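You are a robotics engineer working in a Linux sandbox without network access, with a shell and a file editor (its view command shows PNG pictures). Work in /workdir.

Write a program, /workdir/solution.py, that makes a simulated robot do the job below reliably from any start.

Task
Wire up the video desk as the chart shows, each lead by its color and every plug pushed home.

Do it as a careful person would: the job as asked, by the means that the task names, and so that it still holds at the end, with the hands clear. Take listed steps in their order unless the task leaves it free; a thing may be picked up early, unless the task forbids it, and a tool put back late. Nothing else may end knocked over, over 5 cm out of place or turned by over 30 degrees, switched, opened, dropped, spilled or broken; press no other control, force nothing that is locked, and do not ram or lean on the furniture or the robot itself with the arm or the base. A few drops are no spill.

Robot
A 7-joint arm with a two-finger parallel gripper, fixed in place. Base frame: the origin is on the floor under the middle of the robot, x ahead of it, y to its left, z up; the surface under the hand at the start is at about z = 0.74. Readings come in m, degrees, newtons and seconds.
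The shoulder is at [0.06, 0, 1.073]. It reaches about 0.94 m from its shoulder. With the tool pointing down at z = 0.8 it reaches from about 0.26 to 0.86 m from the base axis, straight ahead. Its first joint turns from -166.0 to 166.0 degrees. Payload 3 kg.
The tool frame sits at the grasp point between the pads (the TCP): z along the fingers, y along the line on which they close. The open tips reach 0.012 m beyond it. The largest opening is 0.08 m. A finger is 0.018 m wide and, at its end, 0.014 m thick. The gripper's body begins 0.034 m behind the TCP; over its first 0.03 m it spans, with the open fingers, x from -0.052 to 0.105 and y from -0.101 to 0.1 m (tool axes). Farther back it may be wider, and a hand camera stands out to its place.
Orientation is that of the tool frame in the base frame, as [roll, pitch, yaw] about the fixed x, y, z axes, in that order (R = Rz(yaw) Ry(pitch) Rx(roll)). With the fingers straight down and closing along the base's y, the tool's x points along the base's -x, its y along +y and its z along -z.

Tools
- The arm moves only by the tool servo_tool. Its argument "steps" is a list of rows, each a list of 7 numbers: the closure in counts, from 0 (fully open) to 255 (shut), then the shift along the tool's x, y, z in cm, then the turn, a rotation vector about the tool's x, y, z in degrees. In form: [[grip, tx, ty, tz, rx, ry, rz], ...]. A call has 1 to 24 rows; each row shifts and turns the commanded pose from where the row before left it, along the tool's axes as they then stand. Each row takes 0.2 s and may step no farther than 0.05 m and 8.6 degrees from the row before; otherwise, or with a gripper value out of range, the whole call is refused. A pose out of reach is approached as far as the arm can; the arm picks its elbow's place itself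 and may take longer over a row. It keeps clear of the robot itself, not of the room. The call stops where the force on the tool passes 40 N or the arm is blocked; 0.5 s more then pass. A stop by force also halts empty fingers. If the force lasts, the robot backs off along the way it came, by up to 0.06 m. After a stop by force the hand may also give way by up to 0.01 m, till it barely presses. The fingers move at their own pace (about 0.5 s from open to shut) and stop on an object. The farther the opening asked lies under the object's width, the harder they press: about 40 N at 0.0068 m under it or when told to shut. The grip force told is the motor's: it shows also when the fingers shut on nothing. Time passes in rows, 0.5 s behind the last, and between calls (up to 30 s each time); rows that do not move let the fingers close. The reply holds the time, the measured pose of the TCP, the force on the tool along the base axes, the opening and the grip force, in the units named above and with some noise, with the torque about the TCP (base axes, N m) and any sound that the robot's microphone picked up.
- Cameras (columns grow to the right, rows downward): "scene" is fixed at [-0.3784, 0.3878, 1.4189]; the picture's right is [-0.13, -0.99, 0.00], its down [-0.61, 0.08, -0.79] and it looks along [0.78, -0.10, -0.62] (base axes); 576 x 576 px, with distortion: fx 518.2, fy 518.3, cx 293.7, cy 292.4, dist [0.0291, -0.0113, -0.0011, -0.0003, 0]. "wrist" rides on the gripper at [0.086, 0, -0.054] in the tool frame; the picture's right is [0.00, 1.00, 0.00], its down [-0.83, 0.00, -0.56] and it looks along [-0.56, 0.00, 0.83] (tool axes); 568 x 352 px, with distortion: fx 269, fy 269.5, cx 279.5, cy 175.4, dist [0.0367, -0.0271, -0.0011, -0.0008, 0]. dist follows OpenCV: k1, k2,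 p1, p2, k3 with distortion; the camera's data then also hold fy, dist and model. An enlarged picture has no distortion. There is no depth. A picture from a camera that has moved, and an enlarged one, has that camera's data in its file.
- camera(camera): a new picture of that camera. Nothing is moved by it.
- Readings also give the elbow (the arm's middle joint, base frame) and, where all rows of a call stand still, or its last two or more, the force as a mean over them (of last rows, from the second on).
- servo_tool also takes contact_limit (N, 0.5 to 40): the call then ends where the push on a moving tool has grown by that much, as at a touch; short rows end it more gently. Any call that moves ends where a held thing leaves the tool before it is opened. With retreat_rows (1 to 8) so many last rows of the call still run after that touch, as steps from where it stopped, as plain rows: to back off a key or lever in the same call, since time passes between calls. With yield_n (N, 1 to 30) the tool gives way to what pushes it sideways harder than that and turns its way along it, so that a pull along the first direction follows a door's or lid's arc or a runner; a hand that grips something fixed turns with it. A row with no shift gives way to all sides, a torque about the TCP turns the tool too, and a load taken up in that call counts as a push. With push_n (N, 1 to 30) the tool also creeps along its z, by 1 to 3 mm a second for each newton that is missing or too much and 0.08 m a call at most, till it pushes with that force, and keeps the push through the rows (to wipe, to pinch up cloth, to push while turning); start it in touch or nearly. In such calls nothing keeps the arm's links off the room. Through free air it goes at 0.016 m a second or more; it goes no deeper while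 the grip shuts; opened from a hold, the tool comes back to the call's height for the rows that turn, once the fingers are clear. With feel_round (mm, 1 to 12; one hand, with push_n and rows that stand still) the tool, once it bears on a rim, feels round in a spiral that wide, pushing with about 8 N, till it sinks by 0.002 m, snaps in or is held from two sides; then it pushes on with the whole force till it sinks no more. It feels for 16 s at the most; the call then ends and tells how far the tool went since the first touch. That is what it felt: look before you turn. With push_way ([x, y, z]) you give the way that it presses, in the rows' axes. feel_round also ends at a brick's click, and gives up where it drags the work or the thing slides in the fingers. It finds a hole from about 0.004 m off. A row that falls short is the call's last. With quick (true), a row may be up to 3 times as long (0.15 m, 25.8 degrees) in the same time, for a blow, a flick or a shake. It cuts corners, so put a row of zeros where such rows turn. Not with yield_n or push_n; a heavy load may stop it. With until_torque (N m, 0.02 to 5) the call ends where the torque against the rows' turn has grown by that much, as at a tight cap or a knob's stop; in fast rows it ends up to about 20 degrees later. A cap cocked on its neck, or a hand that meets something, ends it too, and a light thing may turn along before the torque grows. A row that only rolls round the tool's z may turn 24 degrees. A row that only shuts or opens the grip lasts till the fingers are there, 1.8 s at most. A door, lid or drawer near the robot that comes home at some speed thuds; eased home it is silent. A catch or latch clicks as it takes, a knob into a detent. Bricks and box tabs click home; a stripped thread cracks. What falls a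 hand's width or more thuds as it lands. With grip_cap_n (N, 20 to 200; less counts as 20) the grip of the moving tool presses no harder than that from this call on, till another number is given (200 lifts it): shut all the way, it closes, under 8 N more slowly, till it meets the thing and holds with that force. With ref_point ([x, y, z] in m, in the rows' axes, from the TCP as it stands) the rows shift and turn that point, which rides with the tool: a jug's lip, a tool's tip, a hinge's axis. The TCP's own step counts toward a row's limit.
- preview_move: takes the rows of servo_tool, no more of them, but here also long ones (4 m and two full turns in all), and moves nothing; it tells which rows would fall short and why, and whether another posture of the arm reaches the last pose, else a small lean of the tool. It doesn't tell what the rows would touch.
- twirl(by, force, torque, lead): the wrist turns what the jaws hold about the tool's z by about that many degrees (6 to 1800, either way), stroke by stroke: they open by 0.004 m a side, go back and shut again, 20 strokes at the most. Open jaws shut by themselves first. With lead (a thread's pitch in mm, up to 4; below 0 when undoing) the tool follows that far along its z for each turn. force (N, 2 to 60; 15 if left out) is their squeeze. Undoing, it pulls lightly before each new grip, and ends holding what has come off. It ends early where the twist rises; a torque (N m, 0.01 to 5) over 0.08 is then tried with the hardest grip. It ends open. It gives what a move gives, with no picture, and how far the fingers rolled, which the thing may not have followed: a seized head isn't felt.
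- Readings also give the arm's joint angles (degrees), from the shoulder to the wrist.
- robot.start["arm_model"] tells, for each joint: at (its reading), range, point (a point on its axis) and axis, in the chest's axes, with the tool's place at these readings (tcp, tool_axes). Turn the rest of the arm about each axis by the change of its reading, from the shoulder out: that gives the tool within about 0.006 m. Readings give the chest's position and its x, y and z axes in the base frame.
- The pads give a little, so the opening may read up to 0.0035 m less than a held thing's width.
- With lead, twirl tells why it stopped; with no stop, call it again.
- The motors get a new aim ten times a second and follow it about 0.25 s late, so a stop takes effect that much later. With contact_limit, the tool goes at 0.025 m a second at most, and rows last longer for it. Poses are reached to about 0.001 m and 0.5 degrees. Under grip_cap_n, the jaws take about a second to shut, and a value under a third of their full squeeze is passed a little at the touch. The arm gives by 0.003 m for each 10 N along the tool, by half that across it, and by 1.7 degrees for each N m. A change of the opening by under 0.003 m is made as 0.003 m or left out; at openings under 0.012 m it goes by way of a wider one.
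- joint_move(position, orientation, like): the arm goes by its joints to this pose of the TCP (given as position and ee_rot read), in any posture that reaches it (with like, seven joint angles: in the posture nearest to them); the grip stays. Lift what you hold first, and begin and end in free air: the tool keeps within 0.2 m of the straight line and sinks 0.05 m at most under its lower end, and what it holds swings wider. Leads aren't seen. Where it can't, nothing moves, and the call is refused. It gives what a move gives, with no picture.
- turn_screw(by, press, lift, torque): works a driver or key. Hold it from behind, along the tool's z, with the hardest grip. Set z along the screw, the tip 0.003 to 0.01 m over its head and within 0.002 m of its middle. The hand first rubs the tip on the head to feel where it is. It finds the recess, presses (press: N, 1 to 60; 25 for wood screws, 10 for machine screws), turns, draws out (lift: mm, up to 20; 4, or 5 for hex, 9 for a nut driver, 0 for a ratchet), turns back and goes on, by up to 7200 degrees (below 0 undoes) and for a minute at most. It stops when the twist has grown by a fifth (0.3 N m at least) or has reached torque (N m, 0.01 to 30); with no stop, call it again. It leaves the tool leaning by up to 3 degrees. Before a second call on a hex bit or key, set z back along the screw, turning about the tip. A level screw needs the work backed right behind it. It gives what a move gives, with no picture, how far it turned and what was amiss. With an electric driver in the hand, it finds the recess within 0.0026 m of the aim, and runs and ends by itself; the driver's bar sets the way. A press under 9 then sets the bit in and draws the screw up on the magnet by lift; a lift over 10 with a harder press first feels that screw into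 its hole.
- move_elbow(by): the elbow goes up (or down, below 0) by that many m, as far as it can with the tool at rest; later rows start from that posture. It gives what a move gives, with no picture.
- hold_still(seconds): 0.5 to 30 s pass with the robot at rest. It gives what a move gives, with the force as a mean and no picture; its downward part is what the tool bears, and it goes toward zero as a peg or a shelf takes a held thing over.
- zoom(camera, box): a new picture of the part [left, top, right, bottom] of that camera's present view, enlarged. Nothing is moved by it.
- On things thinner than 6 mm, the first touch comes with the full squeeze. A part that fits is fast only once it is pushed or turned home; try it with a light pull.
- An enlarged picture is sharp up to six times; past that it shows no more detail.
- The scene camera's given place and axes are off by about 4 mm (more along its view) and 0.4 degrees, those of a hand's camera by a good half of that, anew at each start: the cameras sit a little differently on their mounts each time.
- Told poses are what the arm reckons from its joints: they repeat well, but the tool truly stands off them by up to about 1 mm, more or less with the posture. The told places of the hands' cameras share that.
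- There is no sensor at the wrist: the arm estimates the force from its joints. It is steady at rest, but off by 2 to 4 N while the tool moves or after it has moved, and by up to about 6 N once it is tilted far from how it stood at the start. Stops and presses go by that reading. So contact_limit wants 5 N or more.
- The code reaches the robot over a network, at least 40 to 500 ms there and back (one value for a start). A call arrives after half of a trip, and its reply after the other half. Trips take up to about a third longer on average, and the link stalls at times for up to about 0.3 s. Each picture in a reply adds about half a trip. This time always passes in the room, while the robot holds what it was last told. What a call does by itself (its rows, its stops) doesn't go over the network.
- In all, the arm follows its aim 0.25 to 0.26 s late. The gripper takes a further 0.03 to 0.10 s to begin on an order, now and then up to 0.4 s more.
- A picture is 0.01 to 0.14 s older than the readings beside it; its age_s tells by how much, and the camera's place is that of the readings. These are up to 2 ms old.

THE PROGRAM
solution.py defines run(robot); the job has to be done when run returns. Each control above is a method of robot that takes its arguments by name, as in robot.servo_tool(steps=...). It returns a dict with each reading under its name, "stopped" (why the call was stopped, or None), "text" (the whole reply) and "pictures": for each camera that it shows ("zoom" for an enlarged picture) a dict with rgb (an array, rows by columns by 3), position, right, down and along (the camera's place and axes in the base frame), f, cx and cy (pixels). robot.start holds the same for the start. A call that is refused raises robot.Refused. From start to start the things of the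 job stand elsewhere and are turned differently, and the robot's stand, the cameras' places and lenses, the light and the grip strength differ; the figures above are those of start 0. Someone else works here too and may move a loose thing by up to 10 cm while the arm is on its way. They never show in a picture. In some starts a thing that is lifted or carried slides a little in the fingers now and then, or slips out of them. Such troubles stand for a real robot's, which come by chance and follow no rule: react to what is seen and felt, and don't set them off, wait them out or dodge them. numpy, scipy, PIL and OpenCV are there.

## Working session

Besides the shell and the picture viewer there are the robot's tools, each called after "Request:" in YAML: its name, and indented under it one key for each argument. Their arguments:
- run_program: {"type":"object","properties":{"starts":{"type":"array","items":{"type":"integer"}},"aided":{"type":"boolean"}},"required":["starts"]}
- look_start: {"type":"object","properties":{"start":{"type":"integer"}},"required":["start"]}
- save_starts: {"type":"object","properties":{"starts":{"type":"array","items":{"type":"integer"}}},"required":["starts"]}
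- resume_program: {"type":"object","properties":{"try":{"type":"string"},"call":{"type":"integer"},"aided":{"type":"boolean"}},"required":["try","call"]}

Start 0 reads:
t: 0.0
position: [0.4166, 0.2487, 1.0882]
ee_rot: [-180.0, 0.0, 180.0]
contact_force: [0.0, 0.0, 0.0]
torque: [0.0, 0.0, 0.0]
opening: 0.0801
grip_force: 0.0
joint angles: [33.5, -20.3, 1.3, 137.6, 0.5, 62.7, 34.5]
elbow: [0.0319, -0.016, 1.398]
chest position: [-0.0, 0.0001, 1.0728]
chest axes: [[1.0, 0.0, 0.0], [0.0, 1.0, 0.0], [0.0, 0.0, 1.0]]
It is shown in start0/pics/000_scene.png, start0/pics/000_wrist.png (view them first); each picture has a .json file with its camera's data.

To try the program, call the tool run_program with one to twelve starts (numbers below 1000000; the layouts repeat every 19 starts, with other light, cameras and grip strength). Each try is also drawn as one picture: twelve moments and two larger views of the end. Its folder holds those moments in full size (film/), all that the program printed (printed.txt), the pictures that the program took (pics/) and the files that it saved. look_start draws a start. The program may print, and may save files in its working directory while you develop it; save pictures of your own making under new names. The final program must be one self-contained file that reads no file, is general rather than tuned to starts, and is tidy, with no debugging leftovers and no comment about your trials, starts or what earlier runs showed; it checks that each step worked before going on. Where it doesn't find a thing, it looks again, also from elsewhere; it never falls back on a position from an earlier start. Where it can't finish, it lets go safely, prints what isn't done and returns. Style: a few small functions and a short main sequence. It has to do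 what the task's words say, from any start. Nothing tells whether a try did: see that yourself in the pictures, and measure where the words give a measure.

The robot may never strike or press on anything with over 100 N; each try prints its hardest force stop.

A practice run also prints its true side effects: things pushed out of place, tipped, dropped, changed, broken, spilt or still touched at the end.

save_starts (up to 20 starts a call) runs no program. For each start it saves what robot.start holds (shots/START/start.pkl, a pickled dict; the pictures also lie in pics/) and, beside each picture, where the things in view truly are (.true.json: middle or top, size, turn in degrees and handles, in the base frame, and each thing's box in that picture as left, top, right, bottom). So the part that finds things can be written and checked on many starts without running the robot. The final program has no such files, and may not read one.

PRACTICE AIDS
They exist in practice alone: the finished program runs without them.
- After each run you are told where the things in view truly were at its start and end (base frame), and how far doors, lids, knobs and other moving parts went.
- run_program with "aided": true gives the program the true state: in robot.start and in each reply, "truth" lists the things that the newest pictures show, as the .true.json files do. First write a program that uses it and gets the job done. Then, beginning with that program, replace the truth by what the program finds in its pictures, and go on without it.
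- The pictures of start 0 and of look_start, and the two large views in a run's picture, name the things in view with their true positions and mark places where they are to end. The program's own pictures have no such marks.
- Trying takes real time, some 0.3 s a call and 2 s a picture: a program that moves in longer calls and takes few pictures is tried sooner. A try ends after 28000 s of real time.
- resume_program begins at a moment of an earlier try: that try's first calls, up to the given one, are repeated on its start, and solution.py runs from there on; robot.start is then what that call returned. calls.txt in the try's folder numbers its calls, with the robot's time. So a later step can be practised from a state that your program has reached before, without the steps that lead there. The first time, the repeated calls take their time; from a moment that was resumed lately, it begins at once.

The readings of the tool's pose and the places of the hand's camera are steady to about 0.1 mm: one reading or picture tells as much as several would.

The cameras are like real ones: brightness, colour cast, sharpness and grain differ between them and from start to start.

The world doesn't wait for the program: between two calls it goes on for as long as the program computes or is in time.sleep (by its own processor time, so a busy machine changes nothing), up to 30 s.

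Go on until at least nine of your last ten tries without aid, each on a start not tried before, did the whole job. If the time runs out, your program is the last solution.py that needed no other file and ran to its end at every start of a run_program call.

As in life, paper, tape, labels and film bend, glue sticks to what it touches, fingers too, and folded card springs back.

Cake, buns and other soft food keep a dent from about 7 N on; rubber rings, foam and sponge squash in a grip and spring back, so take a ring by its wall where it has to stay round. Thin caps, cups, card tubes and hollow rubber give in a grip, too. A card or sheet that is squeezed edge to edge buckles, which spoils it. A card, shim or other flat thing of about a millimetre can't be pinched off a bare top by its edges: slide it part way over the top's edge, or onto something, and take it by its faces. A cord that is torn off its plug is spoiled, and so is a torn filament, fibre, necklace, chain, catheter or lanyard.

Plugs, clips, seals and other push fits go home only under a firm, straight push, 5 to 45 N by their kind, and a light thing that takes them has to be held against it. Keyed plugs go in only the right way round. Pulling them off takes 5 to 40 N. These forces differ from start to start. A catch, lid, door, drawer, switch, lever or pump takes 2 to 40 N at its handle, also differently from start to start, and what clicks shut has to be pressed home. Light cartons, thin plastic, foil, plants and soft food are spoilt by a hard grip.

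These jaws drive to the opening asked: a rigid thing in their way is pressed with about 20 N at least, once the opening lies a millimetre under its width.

```bash
cd /workdir; ls -laR . | head -50; cat start0/pics/*.json; nproc; free -g; python3 -V
```

```text
.:
total 16
drwxr-xr-x  4 agent agent 4096 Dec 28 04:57 .
drwxr-xr-x 22 root  root  4096 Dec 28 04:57 ..
drwxr-xr-x  2 agent agent 4096 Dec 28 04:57 pics
drwxr-xr-x  3 agent agent 4096 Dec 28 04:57 start0

./pics:
total 8
drwxr-xr-x 2 agent agent 4096 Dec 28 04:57 .
drwxr-xr-x 4 agent agent 4096 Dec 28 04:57 ..

./start0:
total 12
drwxr-xr-x 3 agent agent 4096 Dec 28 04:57 .
drwxr-xr-x 4 agent agent 4096 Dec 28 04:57 ..
drwxr-xr-x 2 agent agent 4096 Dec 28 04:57 pics

./start0/pics:
total 832
drwxr-xr-x 2 agent agent   4096 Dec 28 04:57 .
drwxr-xr-x 3 agent agent   4096 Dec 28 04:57 ..
-rw-r--r-- 1 agent agent    280 Jan  1  1970 000_scene.json
-rw-r--r-- 1 agent agent 508970 Jan  1  1970 000_scene.png
-rw-r--r-- 1 agent agent    271 Jan  1  1970 000_wrist.json
-rw-r--r-- 1 agent agent 323108 Jan  1  1970 000_wrist.png
{"position": [-0.3784, 0.3878, 1.4189], "right": [-0.1314, -0.9913, 0.0], "down": [-0.6121, 0.0811, -0.7866], "along": [0.7798, -0.1034, -0.6174], "f": 518.2, "cx": 293.7, "cy": 292.4, "fy": 518.3, "dist": [0.0291, -0.0113, -0.0011, -0.0003, 0], "model": "radial", "age_s": 0.031}{"position": [0.3314, 0.2489, 1.1428], "right": [0.0009, 1.0, -0.0012], "down": [0.827, 0.0, 0.5623], "along": [0.5623, -0.0016, -0.827], "f": 269.0, "cx": 279.5, "cy": 175.4, "fy": 269.5, "dist": [0.0367, -0.0271, -0.0011, -0.0008, 0], "model": "radial", "age_s": 0.042}2
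               total        used        free      shared  buff/cache   available
Mem:               3           0           3           0           0           3
Swap:              0           0           0
Python 3.13.15
```

View /workdir/start0/pics/000_scene.png

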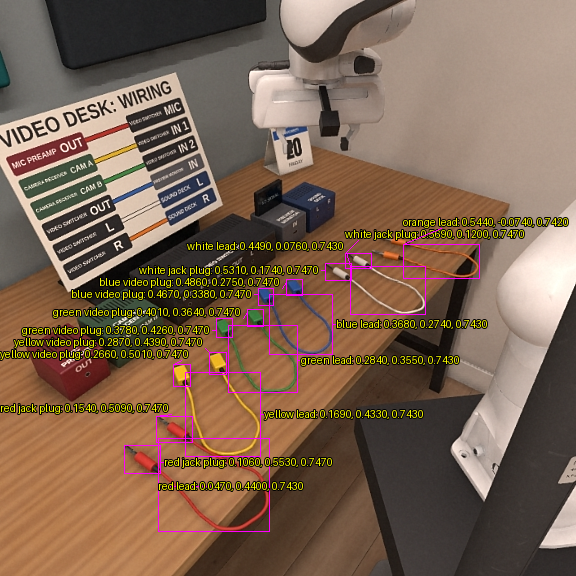

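View /workdir/start0/pics/000_wrist.png

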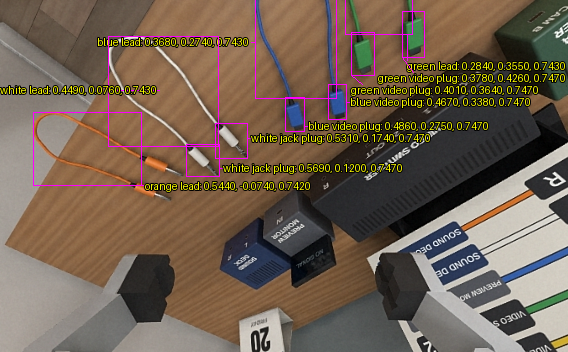

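Request:
save_starts:
  starts: [0,1,2,3,4,5,6,7,8,9,10,11,12,13,14,15,16,17,18]

```text
shots/0: start.pkl, pics/000_scene.true.json, pics/000_wrist.true.json
shots/1: start.pkl, pics/000_scene.true.json, pics/000_wrist.true.json
shots/2: start.pkl, pics/000_scene.true.json, pics/000_wrist.true.json
shots/3: start.pkl, pics/000_scene.true.json, pics/000_wrist.true.json
shots/4: start.pkl, pics/000_scene.true.json, pics/000_wrist.true.json
shots/5: start.pkl, pics/000_scene.true.json, pics/000_wrist.true.json
shots/6: start.pkl, pics/000_scene.true.json, pics/000_wrist.true.json
shots/7: start.pkl, pics/000_scene.true.json, pics/000_wrist.true.json
shots/8: start.pkl, pics/000_scene.true.json, pics/000_wrist.true.json
shots/9: start.pkl, pics/000_scene.true.json, pics/000_wrist.true.json
shots/10: start.pkl, pics/000_scene.true.json, pics/000_wrist.true.json
shots/11: start.pkl, pics/000_scene.true.json, pics/000_wrist.true.json
shots/12: start.pkl, pics/000_scene.true.json, pics/000_wrist.true.json
shots/13: start.pkl, pics/000_scene.true.json, pics/000_wrist.true.json
shots/14: start.pkl, pics/000_scene.true.json, pics/000_wrist.true.json
shots/15: start.pkl, pics/000_scene.true.json, pics/000_wrist.true.json
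shots/16: start.pkl, pics/000_scene.true.json, pics/000_wrist.true.json
shots/17: start.pkl, pics/000_scene.true.json, pics/000_wrist.true.json
shots/18: start.pkl, pics/000_scene.true.json, pics/000_wrist.true.json
```

```bash
cd /workdir; ls shots/0 shots/0/pics; cat shots/0/pics/000_scene.true.json; echo; cat shots/0/pics/000_wrist.true.json; python3 -c "
import pickle
d=pickle.load(open('shots/0/start.pkl','rb'))
for k,v in d.items():
    if k=='pictures':
        for c,p in v.items(): print(c,{a:(b.shape if hasattr(b,'shape') and b.ndim>1 else b) for a,b in p.items()})
    else: print(k,v)
"; pip list 2>/dev/null
```

```text
shots/0:
pics
start.pkl

shots/0/pics:
000_scene.json
000_scene.png
000_scene.true.json
000_wrist.json
000_wrist.png
000_wrist.true.json
{"time_s": 0.0, "things": [{"name": "red lead", "centre": [0.047, 0.44, 0.743], "corners": [[-0.015, 0.418, 0.741], [0.029, 0.375, 0.741], [0.131, 0.483, 0.747], [0.083, 0.527, 0.747]], "top_z": 0.747, "box": [158, 438, 269, 531]}, {"name": "red jack plug", "centre": [0.106, 0.553, 0.747], "size": [0.015, 0.015, 0.074], "yaw": -43.0, "tilt": 90, "foot_top_z": [0.74, 0.755], "box": [124, 445, 160, 473]}, {"name": "red jack plug", "centre": [0.154, 0.509, 0.747], "size": [0.015, 0.015, 0.074], "yaw": -43.0, "tilt": 90, "foot_top_z": [0.74, 0.755], "box": [156, 416, 192, 442]}, {"name": "yellow lead", "centre": [0.169, 0.433, 0.743], "corners": [[0.118, 0.386, 0.742], [0.264, 0.431, 0.747], [0.242, 0.493, 0.747], [0.107, 0.447, 0.742]], "top_z": 0.747, "box": [185, 372, 260, 456]}, {"name": "yellow video plug", "centre": [0.266, 0.501, 0.747], "size": [0.021, 0.015, 0.053], "yaw": -71.0, "tilt": 90, "foot_top_z": [0.74, 0.755], "box": [173, 364, 190, 386]}, {"name": "yellow video plug", "centre": [0.287, 0.439,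 0.747], "size": [0.021, 0.015, 0.053], "yaw": -71.0, "tilt": 90, "foot_top_z": [0.74, 0.755], "box": [209, 352, 226, 374]}, {"name": "green lead", "centre": [0.284, 0.355, 0.743], "corners": [[0.235, 0.308, 0.742], [0.379, 0.356, 0.747], [0.355, 0.417, 0.747], [0.217, 0.364, 0.742]], "top_z": 0.747, "box": [228, 325, 297, 392]}, {"name": "green video plug", "centre": [0.378, 0.426, 0.747], "size": [0.021, 0.015, 0.053], "yaw": -69.0, "tilt": 90, "foot_top_z": [0.74, 0.755], "box": [216, 318, 232, 337]}, {"name": "green video plug", "centre": [0.401, 0.364, 0.747], "size": [0.021, 0.015, 0.053], "yaw": -69.0, "tilt": 90, "foot_top_z": [0.74, 0.755], "box": [247, 309, 263, 326]}, {"name": "blue lead", "centre": [0.368, 0.274, 0.743], "corners": [[0.318, 0.231, 0.742], [0.463, 0.268, 0.747], [0.444, 0.331, 0.747], [0.3, 0.282, 0.742]], "top_z": 0.747, "box": [269, 294, 332, 354]}, {"name": "blue video plug", "centre": [0.467, 0.338, 0.747], "size": [0.021, 0.015, 0.053], "yaw": -73.0, "tilt": 90, "foot_top_z": [0.74, 0.755], "box": [258, 288, 273, 305]}, {"name": "blue video plug", "centre": [0.486, 0.275, 0.747], "size": [0.021, 0.015, 0.053], "yaw": -73.0, "tilt": 90, "foot_top_z": [0.74, 0.755], "box": [286, 279, 302, 295]}, {"name": "white lead", "centre": [0.449, 0.076, 0.743], "corners": [[0.414, 0.018, 0.742], [0.541, 0.1, 0.747], [0.503, 0.154, 0.747], [0.382, 0.068, 0.742]], "top_z": 0.747, "box": [350, 266, 425, 314]}, {"name": "white jack plug", "centre": [0.531, 0.174, 0.747], "size": [0.015, 0.015, 0.074], "yaw": -55.0, "tilt": 90, "foot_top_z": [0.74, 0.755], "box": [325, 263, 351, 280]}, {"name": "white jack plug", "centre": [0.569, 0.12, 0.747], "size": [0.015, 0.015, 0.074], "yaw": -55.0, "tilt": 90, "foot_top_z": [0.74, 0.755], "box": [345, 253, 371, 268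]}, {"name": "orange lead", "centre": [0.544, -0.074, 0.742], "corners": [[0.487, -0.103, 0.74], [0.535, -0.143, 0.74], [0.618, -0.015, 0.747], [0.562, 0.019, 0.747]], "top_z": 0.747, "box": [403, 244, 479, 278]}]}
{"time_s": 0.0, "things": [{"name": "red lead", "centre": [0.047, 0.44, 0.743], "corners": [[-0.015, 0.418, 0.741], [0.029, 0.375, 0.741], [0.131, 0.483, 0.747], [0.083, 0.527, 0.747]], "top_z": 0.747}, {"name": "red jack plug", "centre": [0.106, 0.553, 0.747], "size": [0.015, 0.015, 0.074], "yaw": -43.0, "tilt": 90, "foot_top_z": [0.74, 0.755]}, {"name": "red jack plug", "centre": [0.154, 0.509, 0.747], "size": [0.015, 0.015, 0.074], "yaw": -43.0, "tilt": 90, "foot_top_z": [0.74, 0.755]}, {"name": "yellow lead", "centre": [0.169, 0.433, 0.743], "corners": [[0.118, 0.386, 0.742], [0.264, 0.431, 0.747], [0.242, 0.493, 0.747], [0.107, 0.447, 0.742]], "top_z": 0.747}, {"name": "yellow video plug", "centre": [0.266, 0.501, 0.747], "size": [0.021, 0.015, 0.053], "yaw": -71.0, "tilt": 90, "foot_top_z": [0.74, 0.755]}, {"name": "yellow video plug", "centre": [0.287, 0.439, 0.747], "size": [0.021, 0.015, 0.053], "yaw": -71.0, "tilt": 90, "foot_top_z": [0.74, 0.755]}, {"name": "green lead", "centre": [0.284, 0.355, 0.743], "corners": [[0.235, 0.308, 0.742], [0.379, 0.356, 0.747], [0.355, 0.417, 0.747], [0.217, 0.364, 0.742]], "top_z": 0.747, "box": [345, -10, 412, 34]}, {"name": "green video plug", "centre": [0.378, 0.426, 0.747], "size": [0.021, 0.015, 0.053], "yaw": -69.0, "tilt": 90, "foot_top_z": [0.74, 0.755], "box": [402, 11, 424, 57]}, {"name": "green video plug", "centre": [0.401, 0.364, 0.747], "size": [0.021, 0.015, 0.053], "yaw": -69.0, "tilt": 90, "foot_top_z": [0.74, 0.755], "box": [351, 32, 374, 75]}, {"name": "blue lead", "centre": [0.368, 0.274, 0.743],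 "corners": [[0.318, 0.231, 0.742], [0.463, 0.268, 0.747], [0.444, 0.331, 0.747], [0.3, 0.282, 0.742]], "top_z": 0.747, "box": [255, -10, 336, 98]}, {"name": "blue video plug", "centre": [0.467, 0.338, 0.747], "size": [0.021, 0.015, 0.053], "yaw": -73.0, "tilt": 90, "foot_top_z": [0.74, 0.755], "box": [328, 84, 346, 119]}, {"name": "blue video plug", "centre": [0.486, 0.275, 0.747], "size": [0.021, 0.015, 0.053], "yaw": -73.0, "tilt": 90, "foot_top_z": [0.74, 0.755], "box": [285, 97, 304, 131]}, {"name": "white lead", "centre": [0.449, 0.076, 0.743], "corners": [[0.414, 0.018, 0.742], [0.541, 0.1, 0.747], [0.503, 0.154, 0.747], [0.382, 0.068, 0.742]], "top_z": 0.747, "box": [108, 36, 218, 146]}, {"name": "white jack plug", "centre": [0.531, 0.174, 0.747], "size": [0.015, 0.015, 0.074], "yaw": -55.0, "tilt": 90, "foot_top_z": [0.74, 0.755], "box": [215, 123, 247, 158]}, {"name": "white jack plug", "centre": [0.569, 0.12, 0.747], "size": [0.015, 0.015, 0.074], "yaw": -55.0, "tilt": 90, "foot_top_z": [0.74, 0.755], "box": [186, 144, 219, 176]}, {"name": "orange lead", "centre": [0.544, -0.074, 0.742], "corners": [[0.487, -0.103, 0.74], [0.535, -0.143, 0.74], [0.618, -0.015, 0.747], [0.562, 0.019, 0.747]], "top_z": 0.747, "box": [33, 112, 141, 185]}]}stopped None
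text t: 0.0
position: [0.4166, 0.2487, 1.0882]
ee_rot: [-180.0, 0.0, 180.0]
contact_force: [0.0, 0.0, 0.0]
torque: [0.0, 0.0, 0.0]
opening: 0.0801
grip_force: 0.0
joint angles: [33.5, -20.3, 1.3, 137.6, 0.5, 62.7, 34.5]
elbow: [0.0319, -0.016, 1.398]
chest position: [-0.0, 0.0001, 1.0728]
chest axes: [[1.0, 0.0, 0.0], [0.0, 1.0, 0.0], [0.0, 0.0, 1.0]]
t 0.0
position [0.4166, 0.2487, 1.0882]
ee_rot [-180.0, 0.0, 180.0]
contact_force [0.0, 0.0, 0.0]
torque [0.0, 0.0, 0.0]
opening 0.0801
grip_force 0.0
joint angles [33.5, -20.3, 1.3, 137.6, 0.5, 62.7, 34.5]
elbow [0.0319, -0.016, 1.398]
chest position [-0.0, 0.0001, 1.0728]
chest axes [[1.0, 0.0, 0.0], [0.0, 1.0, 0.0], [0.0, 0.0, 1.0]]
scene {'position': array([-0.3784,  0.3878,  1.4189]), 'right': array([-0.1314, -0.9913,  0.    ]), 'down': array([-0.6121,  0.0811, -0.7866]), 'along': array([ 0.7798, -0.1034, -0.6174]), 'f': 518.2, 'cx': 293.7, 'cy': 292.4, 'fy': 518.3, 'dist': array([ 0.0291, -0.0113, -0.0011, -0.0003,  0.    ]), 'model': 'radial', 'age_s': 0.031, 'rgb': (576, 576, 3)}
wrist {'position': array([0.3314, 0.2489, 1.1428]), 'right': array([ 9.0e-04,  1.0e+00, -1.2e-03]), 'down': array([0.827 , 0.    , 0.5623]), 'along': array([ 0.5623, -0.0016, -0.827 ]), 'f': 269.0, 'cx': 279.5, 'cy': 175.4, 'fy': 269.5, 'dist': array([ 0.0367, -0.0271, -0.0011, -0.0008,  0.    ]), 'model': 'radial', 'age_s': 0.042, 'rgb': (352, 568, 3)}
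arm_model {'at': [33.51, -20.29, 1.29, 137.59, 0.46, 62.66, 34.5], 'range': [[-164.0, 164.0], [-99.0, 99.0], [-164.0, 164.0], [6.0, 174.0], [-164.0, 164.0], [-33.0, 179.0], [-209.0, 119.0]], 'point': [[0.06, 0.0, 0.0], [0.06, 0.0, 0.0], [-0.0314, -0.0605, 0.2964], [0.0321, -0.0162, 0.325], [0.3441, 0.199, 0.2221], [0.3441, 0.199, 0.2221], [0.4168, 0.2488, 0.1152]], 'axis': [[0.0, 0.0, 1.0], [-0.5521, 0.8338, 0.0], [-0.2891, -0.1915, 0.9379], [-0.5695, 0.822, -0.0078], [0.7324, 0.5031, -0.4587], [-0.5665, 0.8241, -0.0007], [0.0008, -0.0002, -1.0]], 'slides': [False, False, False, False, False, False, False], 'tcp': [0.4168, 0.2488, 0.0152], 'tool_axes': [[-1.0, 0.0, -0.0008], [0.0, 1.0, -0.0002], [0.0008, -0.0002, -1.0]]}
```

```bash
cd /workdir; mkdir -p tmp; python3 -c "
import pickle,numpy as np
from PIL import Image
ims=[pickle.load(open(f'shots/{i}/start.pkl','rb'))['pictures']['scene']['rgb'] for i in range(19)]
ims+= [np.zeros_like(ims[0])]*5
for k in range(4):
    a=np.vstack([np.hstack(ims[6*k+3*r:6*k+3*r+3]) for r in range(2)])
    Image.fromarray(a).save(f'tmp/sc{k}.png')
"
```

```text
(no output)
```

View /workdir/tmp/sc0.png

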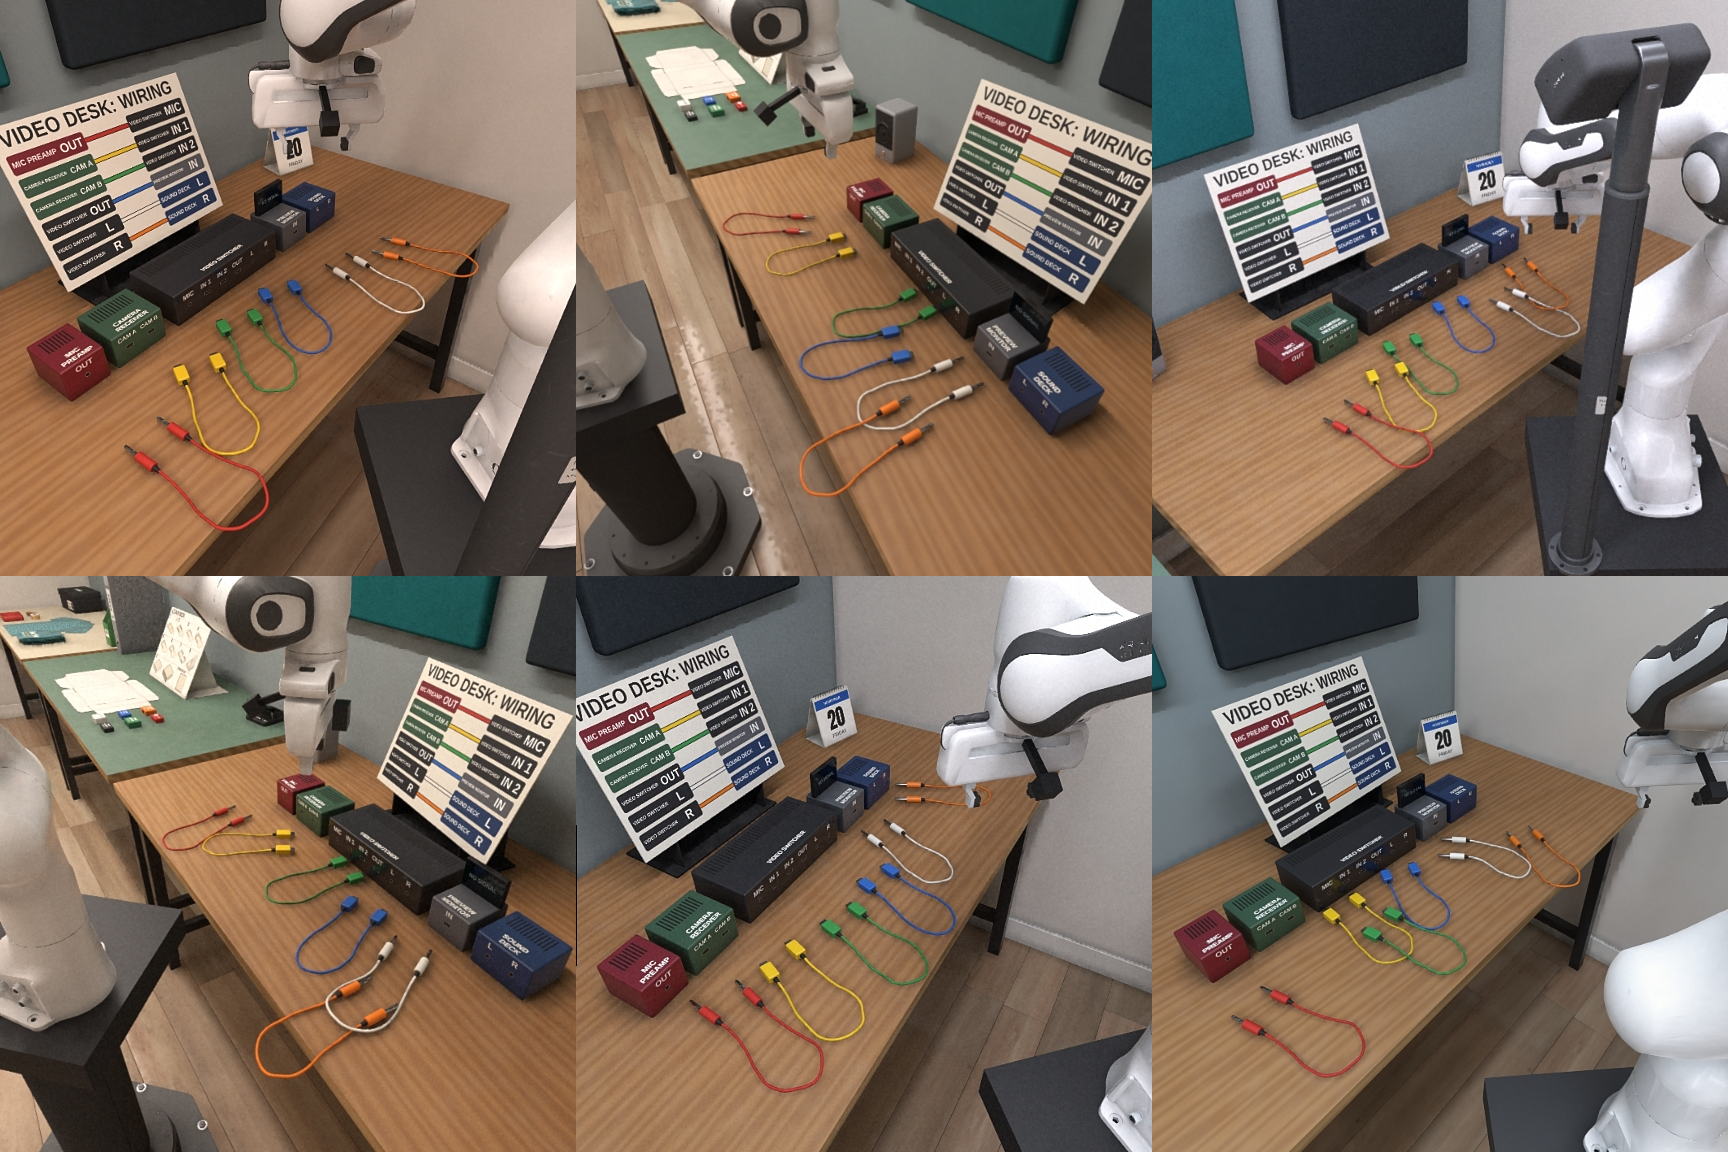

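View /workdir/tmp/sc1.png

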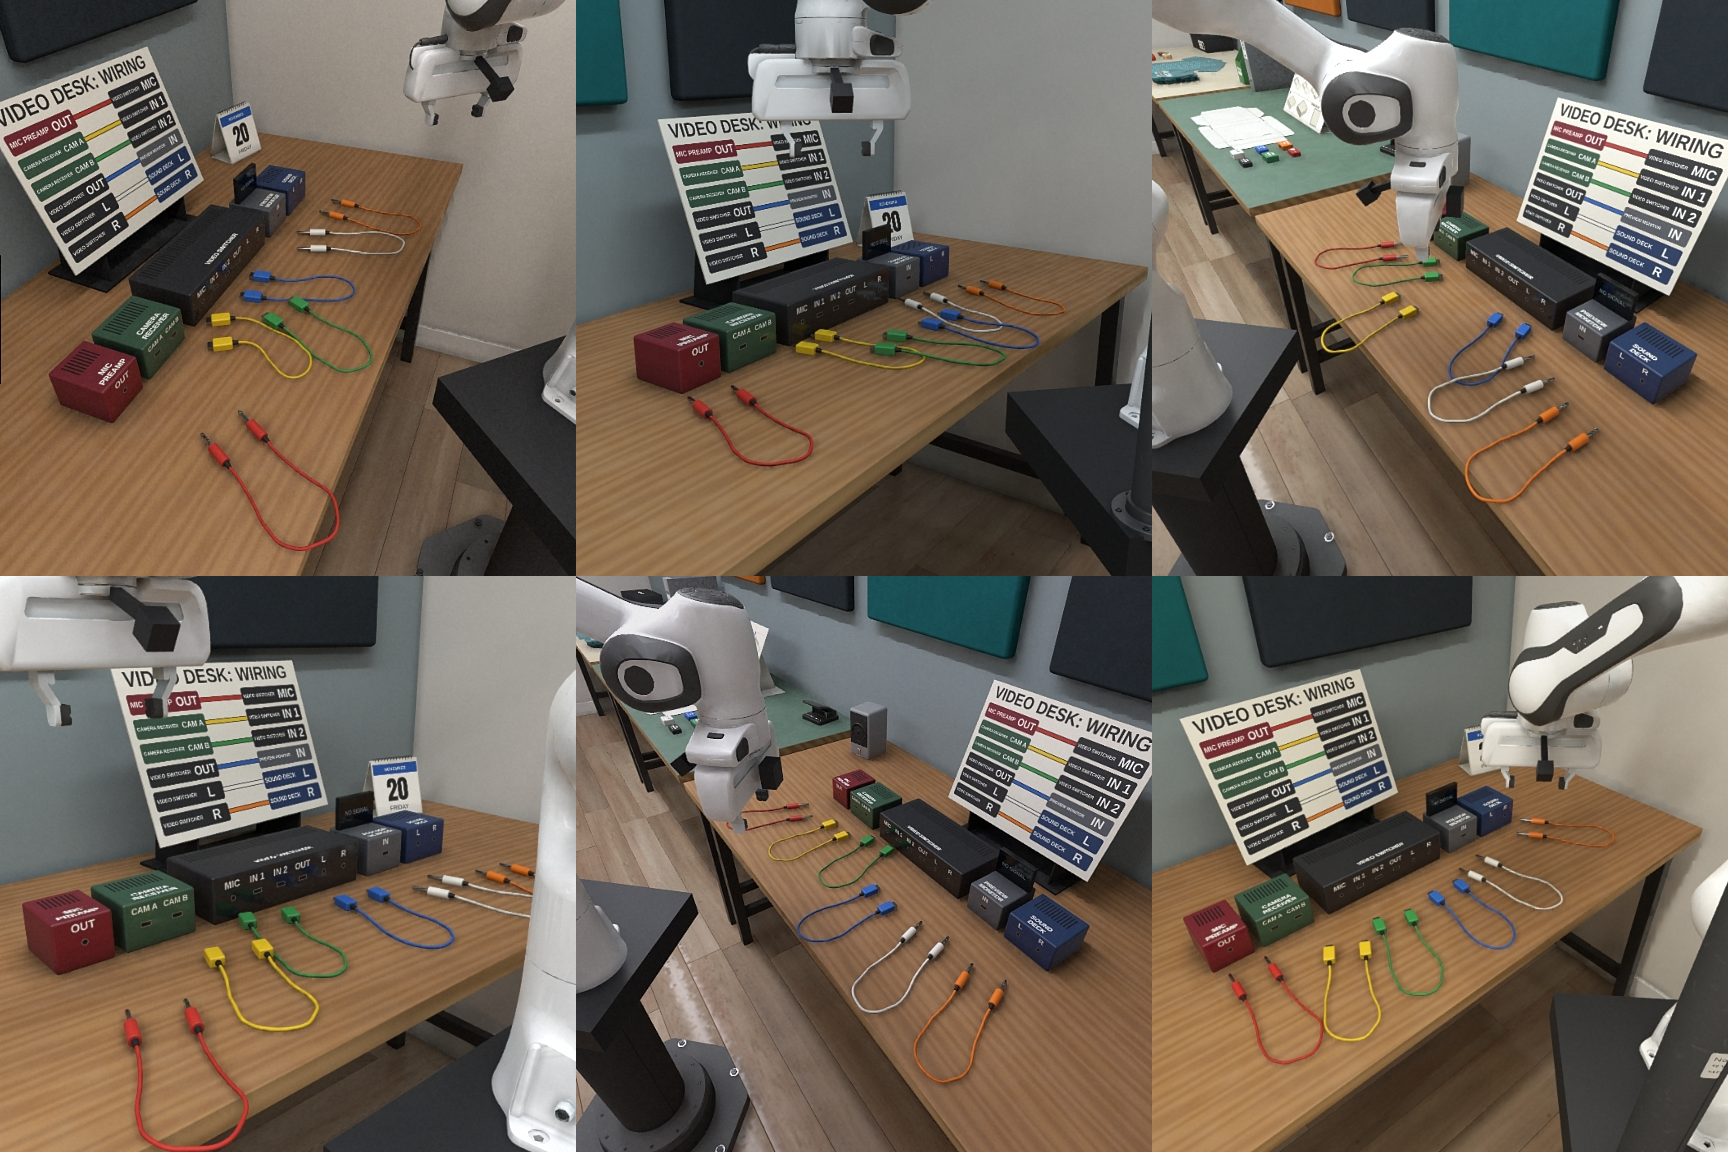

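View /workdir/tmp/sc2.png

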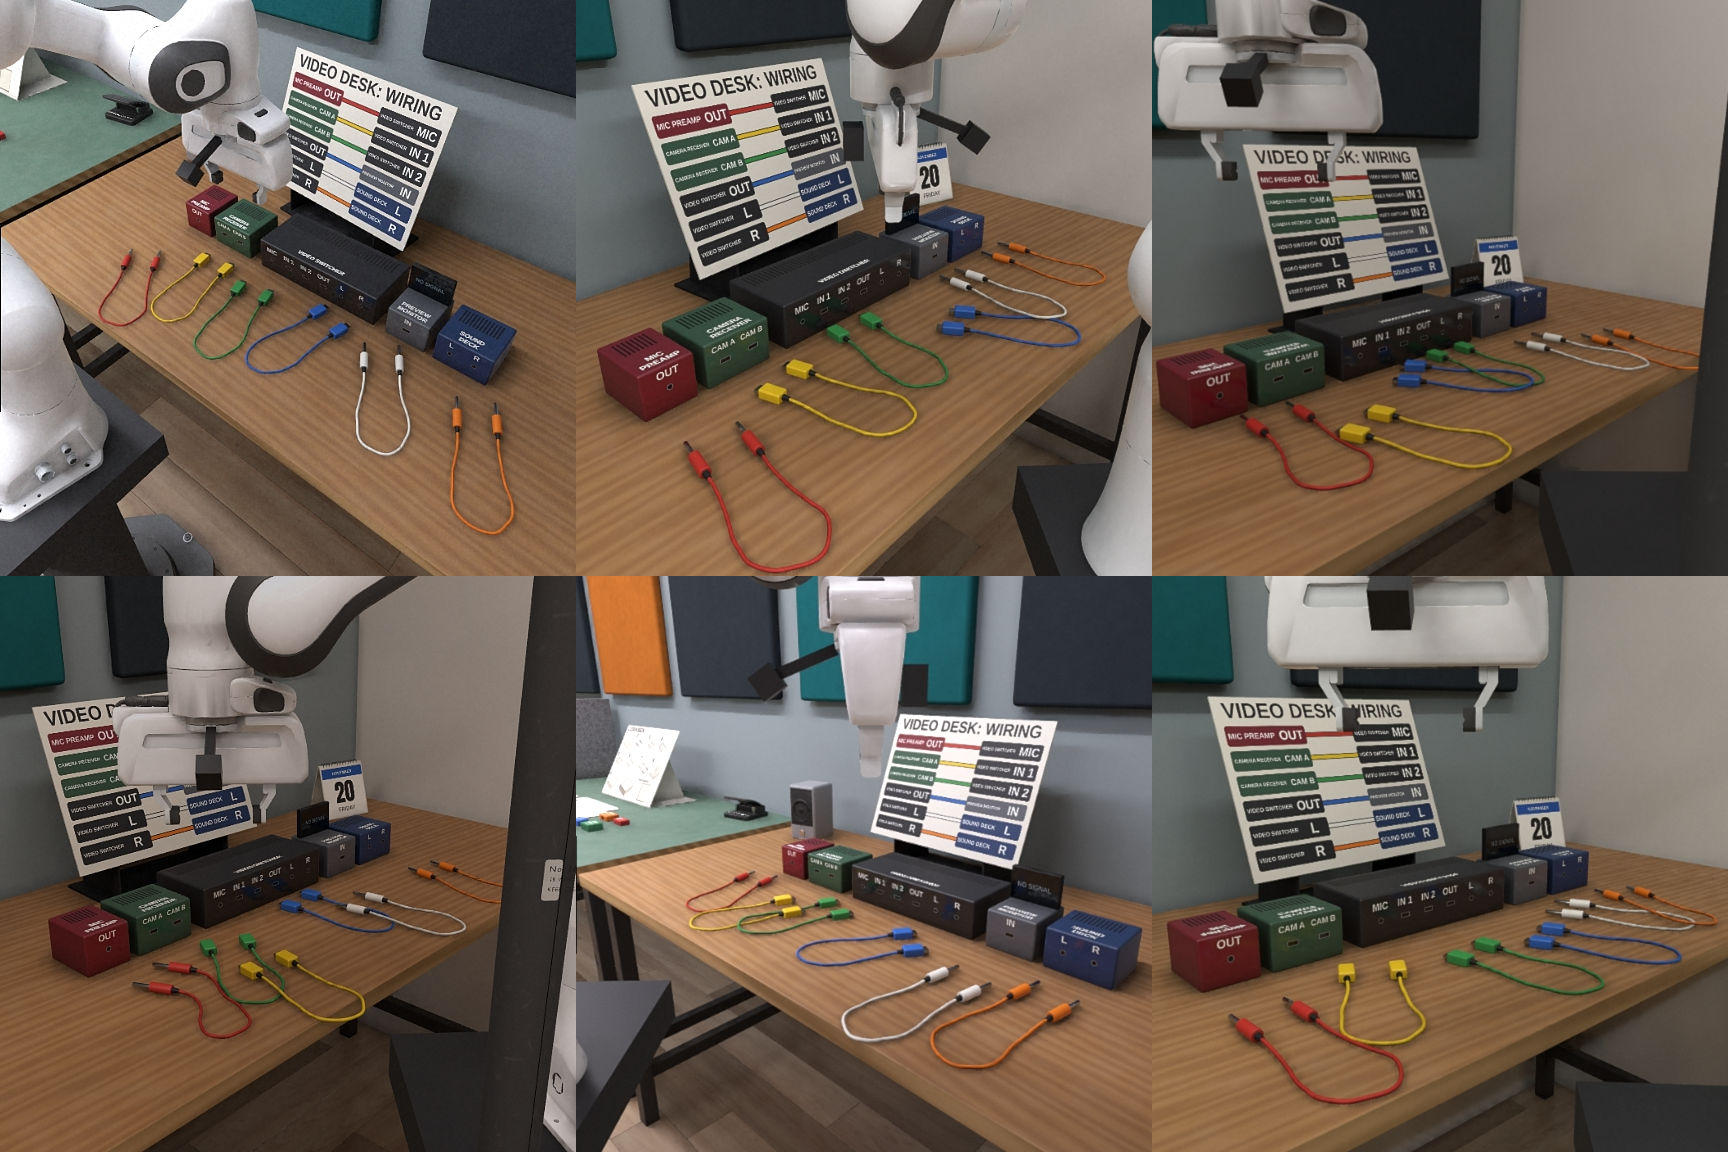

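```bash
cd /workdir; python3 -c "
import pickle,numpy as np,json
for i in range(19):
    d=pickle.load(open(f'shots/{i}/start.pkl','rb'))
    print(i,d['position'],d['ee_rot'],d['chest position'],d['joint angles'], d['pictures']['scene']['position'],d['pictures']['scene']['f'],d['pictures']['wrist']['f'],d['pictures']['wrist']['rgb'].shape,d['pictures']['scene']['rgb'].shape, np.round(d['pictures']['wrist']['position']-d['position'],4))
    t=json.load(open(f'shots/{i}/pics/000_scene.true.json'))
    print('    ',[(x['name'].split()[0][:3],x['centre'],x['yaw']) for x in t['things'] if 'plug' in x['name']][::2], set(x['name'] for x in t['things'] if 'plug' not in x['name'] and 'lead' not in x['name']))
"; python3 -c "import cv2,scipy,numpy;print(cv2.__version__,scipy.__version__,numpy.__version__)"; python3 -c "import matplotlib"; python3 -c "import torch"; python3 -c "import sklearn"; which gcc g++; fc-list | head
```

```text
0 [0.4166, 0.2487, 1.0882] [-180.0, 0.0, 180.0] [-0.0, 0.0001, 1.0728] [33.5, -20.3, 1.3, 137.6, 0.5, 62.7, 34.5] [-0.3784  0.3878  1.4189] 518.2 269.0 (352, 568, 3) (576, 576, 3) [-0.0852  0.0002  0.0546]
     [('red', [0.106, 0.553, 0.747], -43.0), ('yel', [0.266, 0.501, 0.747], -71.0), ('gre', [0.378, 0.426, 0.747], -69.0), ('blu', [0.467, 0.338, 0.747], -73.0), ('whi', [0.531, 0.174, 0.747], -55.0)] set()
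1 [0.5364, 0.0323, 1.0719] [-180.0, 0.0, 180.0] [0.0001, 0.0, 1.0729] [3.4, -11.9, 0.4, 131.8, 0.1, 60.0, 3.8] [ 0.2262 -0.7392  1.4723] 482.4 269.0 (352, 568, 3) (576, 576, 3) [-0.0856 -0.0001  0.0548]
     [('red', [0.568, 0.276, 0.747], -122.0), ('yel', [0.61, 0.15, 0.747], -94.0), ('gre', [0.66, -0.11, 0.747], -82.0), ('blu', [0.573, -0.186, 0.747], -102.0), ('whi', [0.628, -0.306, 0.747], -93.0)] set()
2 [0.384, 0.1583, 1.0527] [-180.0, 0.0, 180.0] [-0.0, -0.0002, 1.0731] [24.4, -32.4, 1.5, 153.0, 1.0, 59.4, 25.2] [-0.9908  0.3981  1.8243] 777.3 269.0 (352, 568, 3) (576, 576, 3) [-0.0852  0.0001  0.0546]
     [('red', [0.14, 0.593, 0.747], -35.0), ('yel', [0.285, 0.531, 0.747], -69.0), ('gre', [0.384, 0.5, 0.747], -66.0), ('blu', [0.537, 0.388, 0.747], -68.0), ('whi', [0.548, 0.237, 0.747], -41.0)] set()
3 [0.4061, 0.265, 1.0705] [-179.9, -0.1, 180.0] [0.0001, 0.0002, 1.0729] [35.4, -19.1, 2.0, 139.2, 0.7, 60.0, 36.8] [ 0.5461 -0.474   1.3934] 505.4 269.0 (352, 568, 3) (576, 576, 3) [-0.0853 -0.0003  0.0548]
     [('red', [0.116, 0.597, 0.747], -34.0), ('yel', [0.291, 0.522, 0.747], -77.0), ('gre', [0.437, 0.437, 0.747], -50.0), ('blu', [0.479, 0.301, 0.747], -24.0), ('whi', [0.564, 0.197, 0.747], -20.0)] set()
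4 [0.3899, 0.1284, 1.0547] [-180.0, 0.0, 180.0] [0.0001, -0.0001, 1.0731] [25.8, -34.1, -4.3, 153.8, -2.8, 60.2, 23.6] [-0.1988  0.4838  1.4737] 550.0 269.0 (352, 568, 3) (576, 576, 3) [-0.0853  0.0005  0.0548]
     [('red', [0.362, 0.598, 0.747], -51.0), ('yel', [0.414, 0.492, 0.747], -67.0), ('gre', [0.486, 0.372, 0.747], -60.0), ('blu', [0.582, 0.279, 0.747], -61.0), ('whi', [0.73, 0.23, 0.747], -65.0)] set()
5 [0.4671, -0.1253, 1.0313] [-179.9, 0.1, 179.8] [-0.0001, 0.0, 1.0729] [-1.3, -18.9, -15.4, 144.5, -6.2, 53.8, -12.0] [-0.1955  0.3017  1.4591] 482.8 269.0 (352, 568, 3) (576, 576, 3) [-0.0853  0.0002  0.0545]
     [('red', [0.281, 0.593, 0.747], -32.0), ('yel', [0.525, 0.482, 0.747], -49.0), ('gre', [0.467, 0.396, 0.748], -37.0), ('blu', [0.641, 0.372, 0.747], -73.0), ('whi', [0.704, 0.215, 0.747], -9.0)] set()
6 [0.4314, 0.0585, 1.0613] [-180.0, 0.0, -180.0] [-0.0001, 0.0, 1.073] [8.7, -29.9, 0.2, 149.8, 0.1, 60.1, 8.9] [-0.319   0.6575  1.3926] 547.9 269.0 (352, 568, 3) (576, 576, 3) [-0.0852  0.0001  0.0547]
     [('red', [0.162, 0.587, 0.747], -73.0), ('yel', [0.367, 0.515, 0.747], -13.0), ('gre', [0.39, 0.413, 0.747], -67.0), ('blu', [0.473, 0.424, 0.747], -35.0), ('whi', [0.581, 0.25, 0.747], -23.0)] set()
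7 [0.1921, 0.4641, 1.0931] [180.0, 0.0, 180.0] [0.0001, -0.0002, 1.0731] [73.7, -12.1, 0.4, 128.9, 0.1, 63.3, 74.1] [-0.8193  0.5976  1.2059] 777.3 269.0 (352, 568, 3) (576, 576, 3) [-0.0859 -0.0002  0.0549]
     [('red', [0.174, 0.652, 0.747], -64.0), ('yel', [0.371, 0.485, 0.747], -34.0), ('gre', [0.345, 0.359, 0.748], -27.0), ('blu', [0.454, 0.254, 0.747], -46.0), ('whi', [0.581, 0.265, 0.747], -63.0)] set()
8 [0.4579, 0.1678, 1.0171] [180.0, 0.0, -180.0] [0.0, -0.0, 1.0731] [22.7, -16.0, 0.2, 144.7, 0.1, 51.3, 22.8] [ 0.6017 -0.4879  1.394 ] 486.9 269.0 (352, 568, 3) (576, 576, 3) [-0.0858 -0.0002  0.0545]
     [('red', [0.265, 0.58, 0.747], -70.0), ('yel', [0.325, 0.346, 0.747], -39.0), ('gre', [0.381, 0.511, 0.747], -74.0), ('blu', [0.563, 0.311, 0.747], -24.0), ('whi', [0.618, 0.194, 0.747], -55.0)] set()
9 [0.4173, 0.2478, 1.0793] [-180.0, 0.0, 179.9] [0.0, 0.0001, 1.073] [33.3, -19.8, 1.3, 138.5, 0.5, 61.3, 34.4] [-0.1557  0.5274  1.1378] 665.1 269.0 (352, 568, 3) (576, 576, 3) [-0.086   0.0002  0.0546]
     [('red', [0.419, 0.256, 0.747], -110.0), ('yel', [0.498, 0.095, 0.747], -109.0), ('gre', [0.566, -0.009, 0.747], -112.0), ('blu', [0.521, -0.168, 0.747], -99.0), ('whi', [0.462, -0.31, 0.747], -74.0)] set()
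10 [0.4001, 0.11, 1.0562] [-179.9, -0.1, -179.9] [0.0, 0.0, 1.0729] [17.2, -33.3, 0.8, 153.1, 0.4, 60.3, 17.5] [ 0.684  -0.4475  1.4272] 447.7 269.0 (352, 568, 3) (576, 576, 3) [-0.0854  0.0003  0.0546]
     [('red', [0.285, 0.609, 0.747], -65.0), ('yel', [0.4, 0.531, 0.747], -47.0), ('gre', [0.515, 0.475, 0.747], -31.0), ('blu', [0.555, 0.288, 0.747], -47.0), ('whi', [0.662, 0.182, 0.747], -29.0)] set()
11 [0.4122, 0.2561, 1.0161] [180.0, 0.2, -179.7] [0.0, -0.0, 1.0731] [35.7, -15.3, 0.4, 144.2, -0.1, 51.0, 35.8] [-0.4239  0.3534  1.4456] 511.6 269.0 (352, 568, 3) (576, 576, 3) [-0.086  -0.0007  0.0542]
     [('red', [0.132, 0.762, 0.747], -47.0), ('yel', [0.215, 0.622, 0.747], -75.0), ('gre', [0.298, 0.543, 0.747], -64.0), ('blu', [0.39, 0.438, 0.747], -49.0), ('whi', [0.476, 0.367, 0.747], -33.0)] set()
12 [0.439, -0.0735, 1.0705] [-180.0, 0.0, 180.0] [-0.0001, 0.0002, 1.0731] [-9.7, -28.5, -1.2, 147.3, -0.6, 61.2, -10.4] [-0.1019 -0.6212  1.5672] 556.5 269.0 (352, 568, 3) (576, 576, 3) [-0.0858  0.0001  0.0549]
     [('red', [0.415, 0.272, 0.747], -56.0), ('yel', [0.518, 0.14, 0.747], -82.0), ('gre', [0.501, 0.012, 0.747], -77.0), ('blu', [0.551, -0.162, 0.747], -104.0), ('whi', [0.511, -0.303, 0.747], -57.0)] set()
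13 [0.3044, -0.2744, 1.0201] [180.0, -0.1, -179.9] [0.0002, 0.0002, 1.073] [-45.4, -28.4, -2.9, 155.0, -1.8, 53.4, -47.0] [0.3739 0.44   1.2545] 647.8 269.0 (352, 568, 3) (576, 576, 3) [-0.0856 -0.0004  0.0548]
     [('red', [0.531, -0.155, 0.747], -149.0), ('yel', [0.453, -0.28, 0.747], -121.0), ('gre', [0.363, -0.433, 0.747], -144.0), ('blu', [0.182, -0.44, 0.747], -104.0), ('whi', [0.149, -0.606, 0.747], -138.0)] set()
14 [0.1406, 0.4867, 1.0723] [180.0, 0.0, -180.0] [0.0001, -0.0, 1.073] [76.8, -9.2, 3.6, 128.9, 0.7, 60.3, 80.0] [-0.4685  0.3331  1.0878] 617.4 269.0 (352, 568, 3) (576, 576, 3) [-0.0859  0.0001  0.0546]
     [('red', [0.268, 0.565, 0.747], -48.0), ('yel', [0.244, 0.433, 0.747], -25.0), ('gre', [0.542, 0.331, 0.748], -44.0), ('blu', [0.425, 0.374, 0.747], -8.0), ('whi', [0.603, 0.16, 0.747], -36.0)] set()
15 [0.11, 0.4305, 1.0641] [179.9, 0.0, 179.8] [-0.0, 0.0, 1.0731] [75.2, -19.5, 7.8, 140.3, 3.0, 58.9, 81.1] [-0.7187  0.3848  1.298 ] 777.3 269.0 (352, 568, 3) (576, 576, 3) [-0.0855  0.0002  0.0547]
     [('red', [0.295, 0.538, 0.747], -19.0), ('yel', [0.338, 0.398, 0.748], -54.0), ('gre', [0.421, 0.468, 0.747], -72.0), ('blu', [0.584, 0.327, 0.747], -37.0), ('whi', [0.57, 0.218, 0.748], -37.0)] set()
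16 [0.4583, 0.006, 1.102] [-180.0, 0.0, 180.0] [-0.0, 0.0001, 1.0729] [0.3, -27.6, 0.5, 141.9, 0.2, 65.8, 0.6] [ 0.4423 -0.5278  1.1691] 544.4 269.0 (352, 568, 3) (576, 576, 3) [-0.0852 -0.0002  0.0545]
     [('red', [0.187, 0.674, 0.747], -29.0), ('yel', [0.294, 0.523, 0.747], -68.0), ('gre', [0.385, 0.504, 0.747], -66.0), ('blu', [0.526, 0.355, 0.747], -79.0), ('whi', [0.575, 0.215, 0.747], -55.0)] set()
17 [0.1131, 0.3598, 1.0718] [180.0, 0.0, 180.0] [-0.0001, 0.0, 1.0729] [78.3, -33.1, 3.1, 150.5, 1.9, 62.5, 79.9] [-0.3959  0.3032  1.0727] 666.0 269.0 (352, 568, 3) (576, 576, 3) [-0.0854 -0.0001  0.0545]
     [('red', [0.243, 0.554, 0.747], -44.0), ('yel', [0.396, 0.477, 0.747], -77.0), ('gre', [0.457, 0.332, 0.747], -34.0), ('blu', [0.527, 0.216, 0.747], -20.0), ('whi', [0.673, 0.163, 0.747], -19.0)] set()
18 [0.502, 0.0037, 1.0395] [180.0, 0.0, -180.0] [0.0, 0.0002, 1.073] [1.3, -16.0, -0.8, 141.0, -0.3, 54.9, 0.7] [-0.2142  0.4295  1.5027] 492.6 269.0 (352, 568, 3) (576, 576, 3) [-0.0858 -0.0003  0.0545]
     [('red', [0.219, 0.523, 0.747], -49.0), ('yel', [0.383, 0.347, 0.747], -43.0), ('gre', [0.455, 0.455, 0.747], -66.0), ('blu', [0.548, 0.336, 0.747], -34.0), ('whi', [0.673, 0.235, 0.747], -50.0)] set()
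4.12.0 1.16.1 2.3.5Traceback (most recent call last):
  File "<string>", line 1, in <module>
    import matplotlib
ModuleNotFoundError: No module named 'matplotlib'
Traceback (most recent call last):
  File "<string>", line 1, in <module>
    import torch
ModuleNotFoundError: No module named 'torch'
Traceback (most recent call last):
  File "<string>", line 1, in <module>
    import sklearn
ModuleNotFoundError: No module named 'sklearn'
which: no gcc in (/usr/local/sbin:/usr/local/bin:/usr/sbin:/usr/bin:/sbin:/bin)
which: no g++ in (/usr/local/sbin:/usr/local/bin:/usr/sbin:/usr/bin:/sbin:/bin)
bash: fc-list: command not found
```

Request:
look_start:
  start: 9

```text
t: 0.0
position: [0.4173, 0.2478, 1.0793]
ee_rot: [-180.0, 0.0, 179.9]
contact_force: [0.0, 0.0, 0.0]
torque: [0.0, 0.0, 0.0]
opening: 0.0801
grip_force: 0.1
joint angles: [33.3, -19.8, 1.3, 138.5, 0.5, 61.3, 34.4]
elbow: [0.0339, -0.0151, 1.3981]
chest position: [0.0, 0.0001, 1.073]
chest axes: [[1.0, 0.0004, 0.0], [-0.0004, 1.0, 0.0], [0.0, 0.0, 1.0]]
pictures: runs/002_start9/pics/000_scene.png, runs/002_start9/pics/000_wrist.png
```

```bash
cd /workdir; cat > lib.py <<'EOF'
import numpy as np, pickle
from scipy.spatial.transform import Rotation as Rot
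def pose(r):
    return np.array(r['position'],float), Rot.from_euler('xyz',r['ee_rot'],degrees=True).as_matrix()
def tool(yaw,tilt=0):
    # fingers down, camera behind, looking along yaw
    return Rot.from_euler('z',yaw,degrees=True).as_matrix()@Rot.from_euler('y',-tilt,degrees=True).as_matrix()@np.diag([-1.,1,-1])
def goto(robot,r,p,R,grip=0,step=0.04,turn=7,**kw):
    p0,R0=pose(r)
    rv=Rot.from_matrix(R0.T@R).as_rotvec()
    n=int(max(1,np.ceil(np.linalg.norm(p-p0)/step),np.ceil(np.degrees(np.linalg.norm(rv))/turn)))
    rows=[]
    for i in range(n):
        Ri=R0@Rot.from_rotvec(rv*i/n).as_matrix()
        rows.append([grip,*(Ri.T@(p-p0)/n*100),*(np.degrees(rv)/n)])
    rows=[[float(x) for x in q] for q in rows]
    for i in range(0,n,24): r=robot.servo_tool(steps=rows[i:i+24],**kw)
    return r
EOF
cat lib.py > solution.py; cat >> solution.py <<'EOF'
def run(robot):
    r=robot.start
    for t in r['truth']: print(t)
    r=goto(robot,r,np.array([0.55,0.0,0.95]),tool(-10))
    print(r['text'], r['pictures'].keys())
    r2=robot.camera(camera='wrist'); print(r2['text'], r2.keys())
    z=robot.zoom(camera='wrist',box=[184,80,384,204]); print(z['text'],{k:v for k,v in z['pictures']['zoom'].items() if k!='rgb'},z['pictures']['zoom']['rgb'].shape)
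    r=goto(robot,r,np.array([0.60,0.0,0.83]),tool(-10))
    r2=robot.camera(camera='wrist')
    z=robot.zoom(camera='wrist',box=[140,100,420,274])
    z=robot.zoom(camera='scene',box=[180,250,380,350]); print(z['pictures']['zoom']['rgb'].shape)
    for t in z.get('truth',[]): print(t)
EOF
```

```text
(no output)
```

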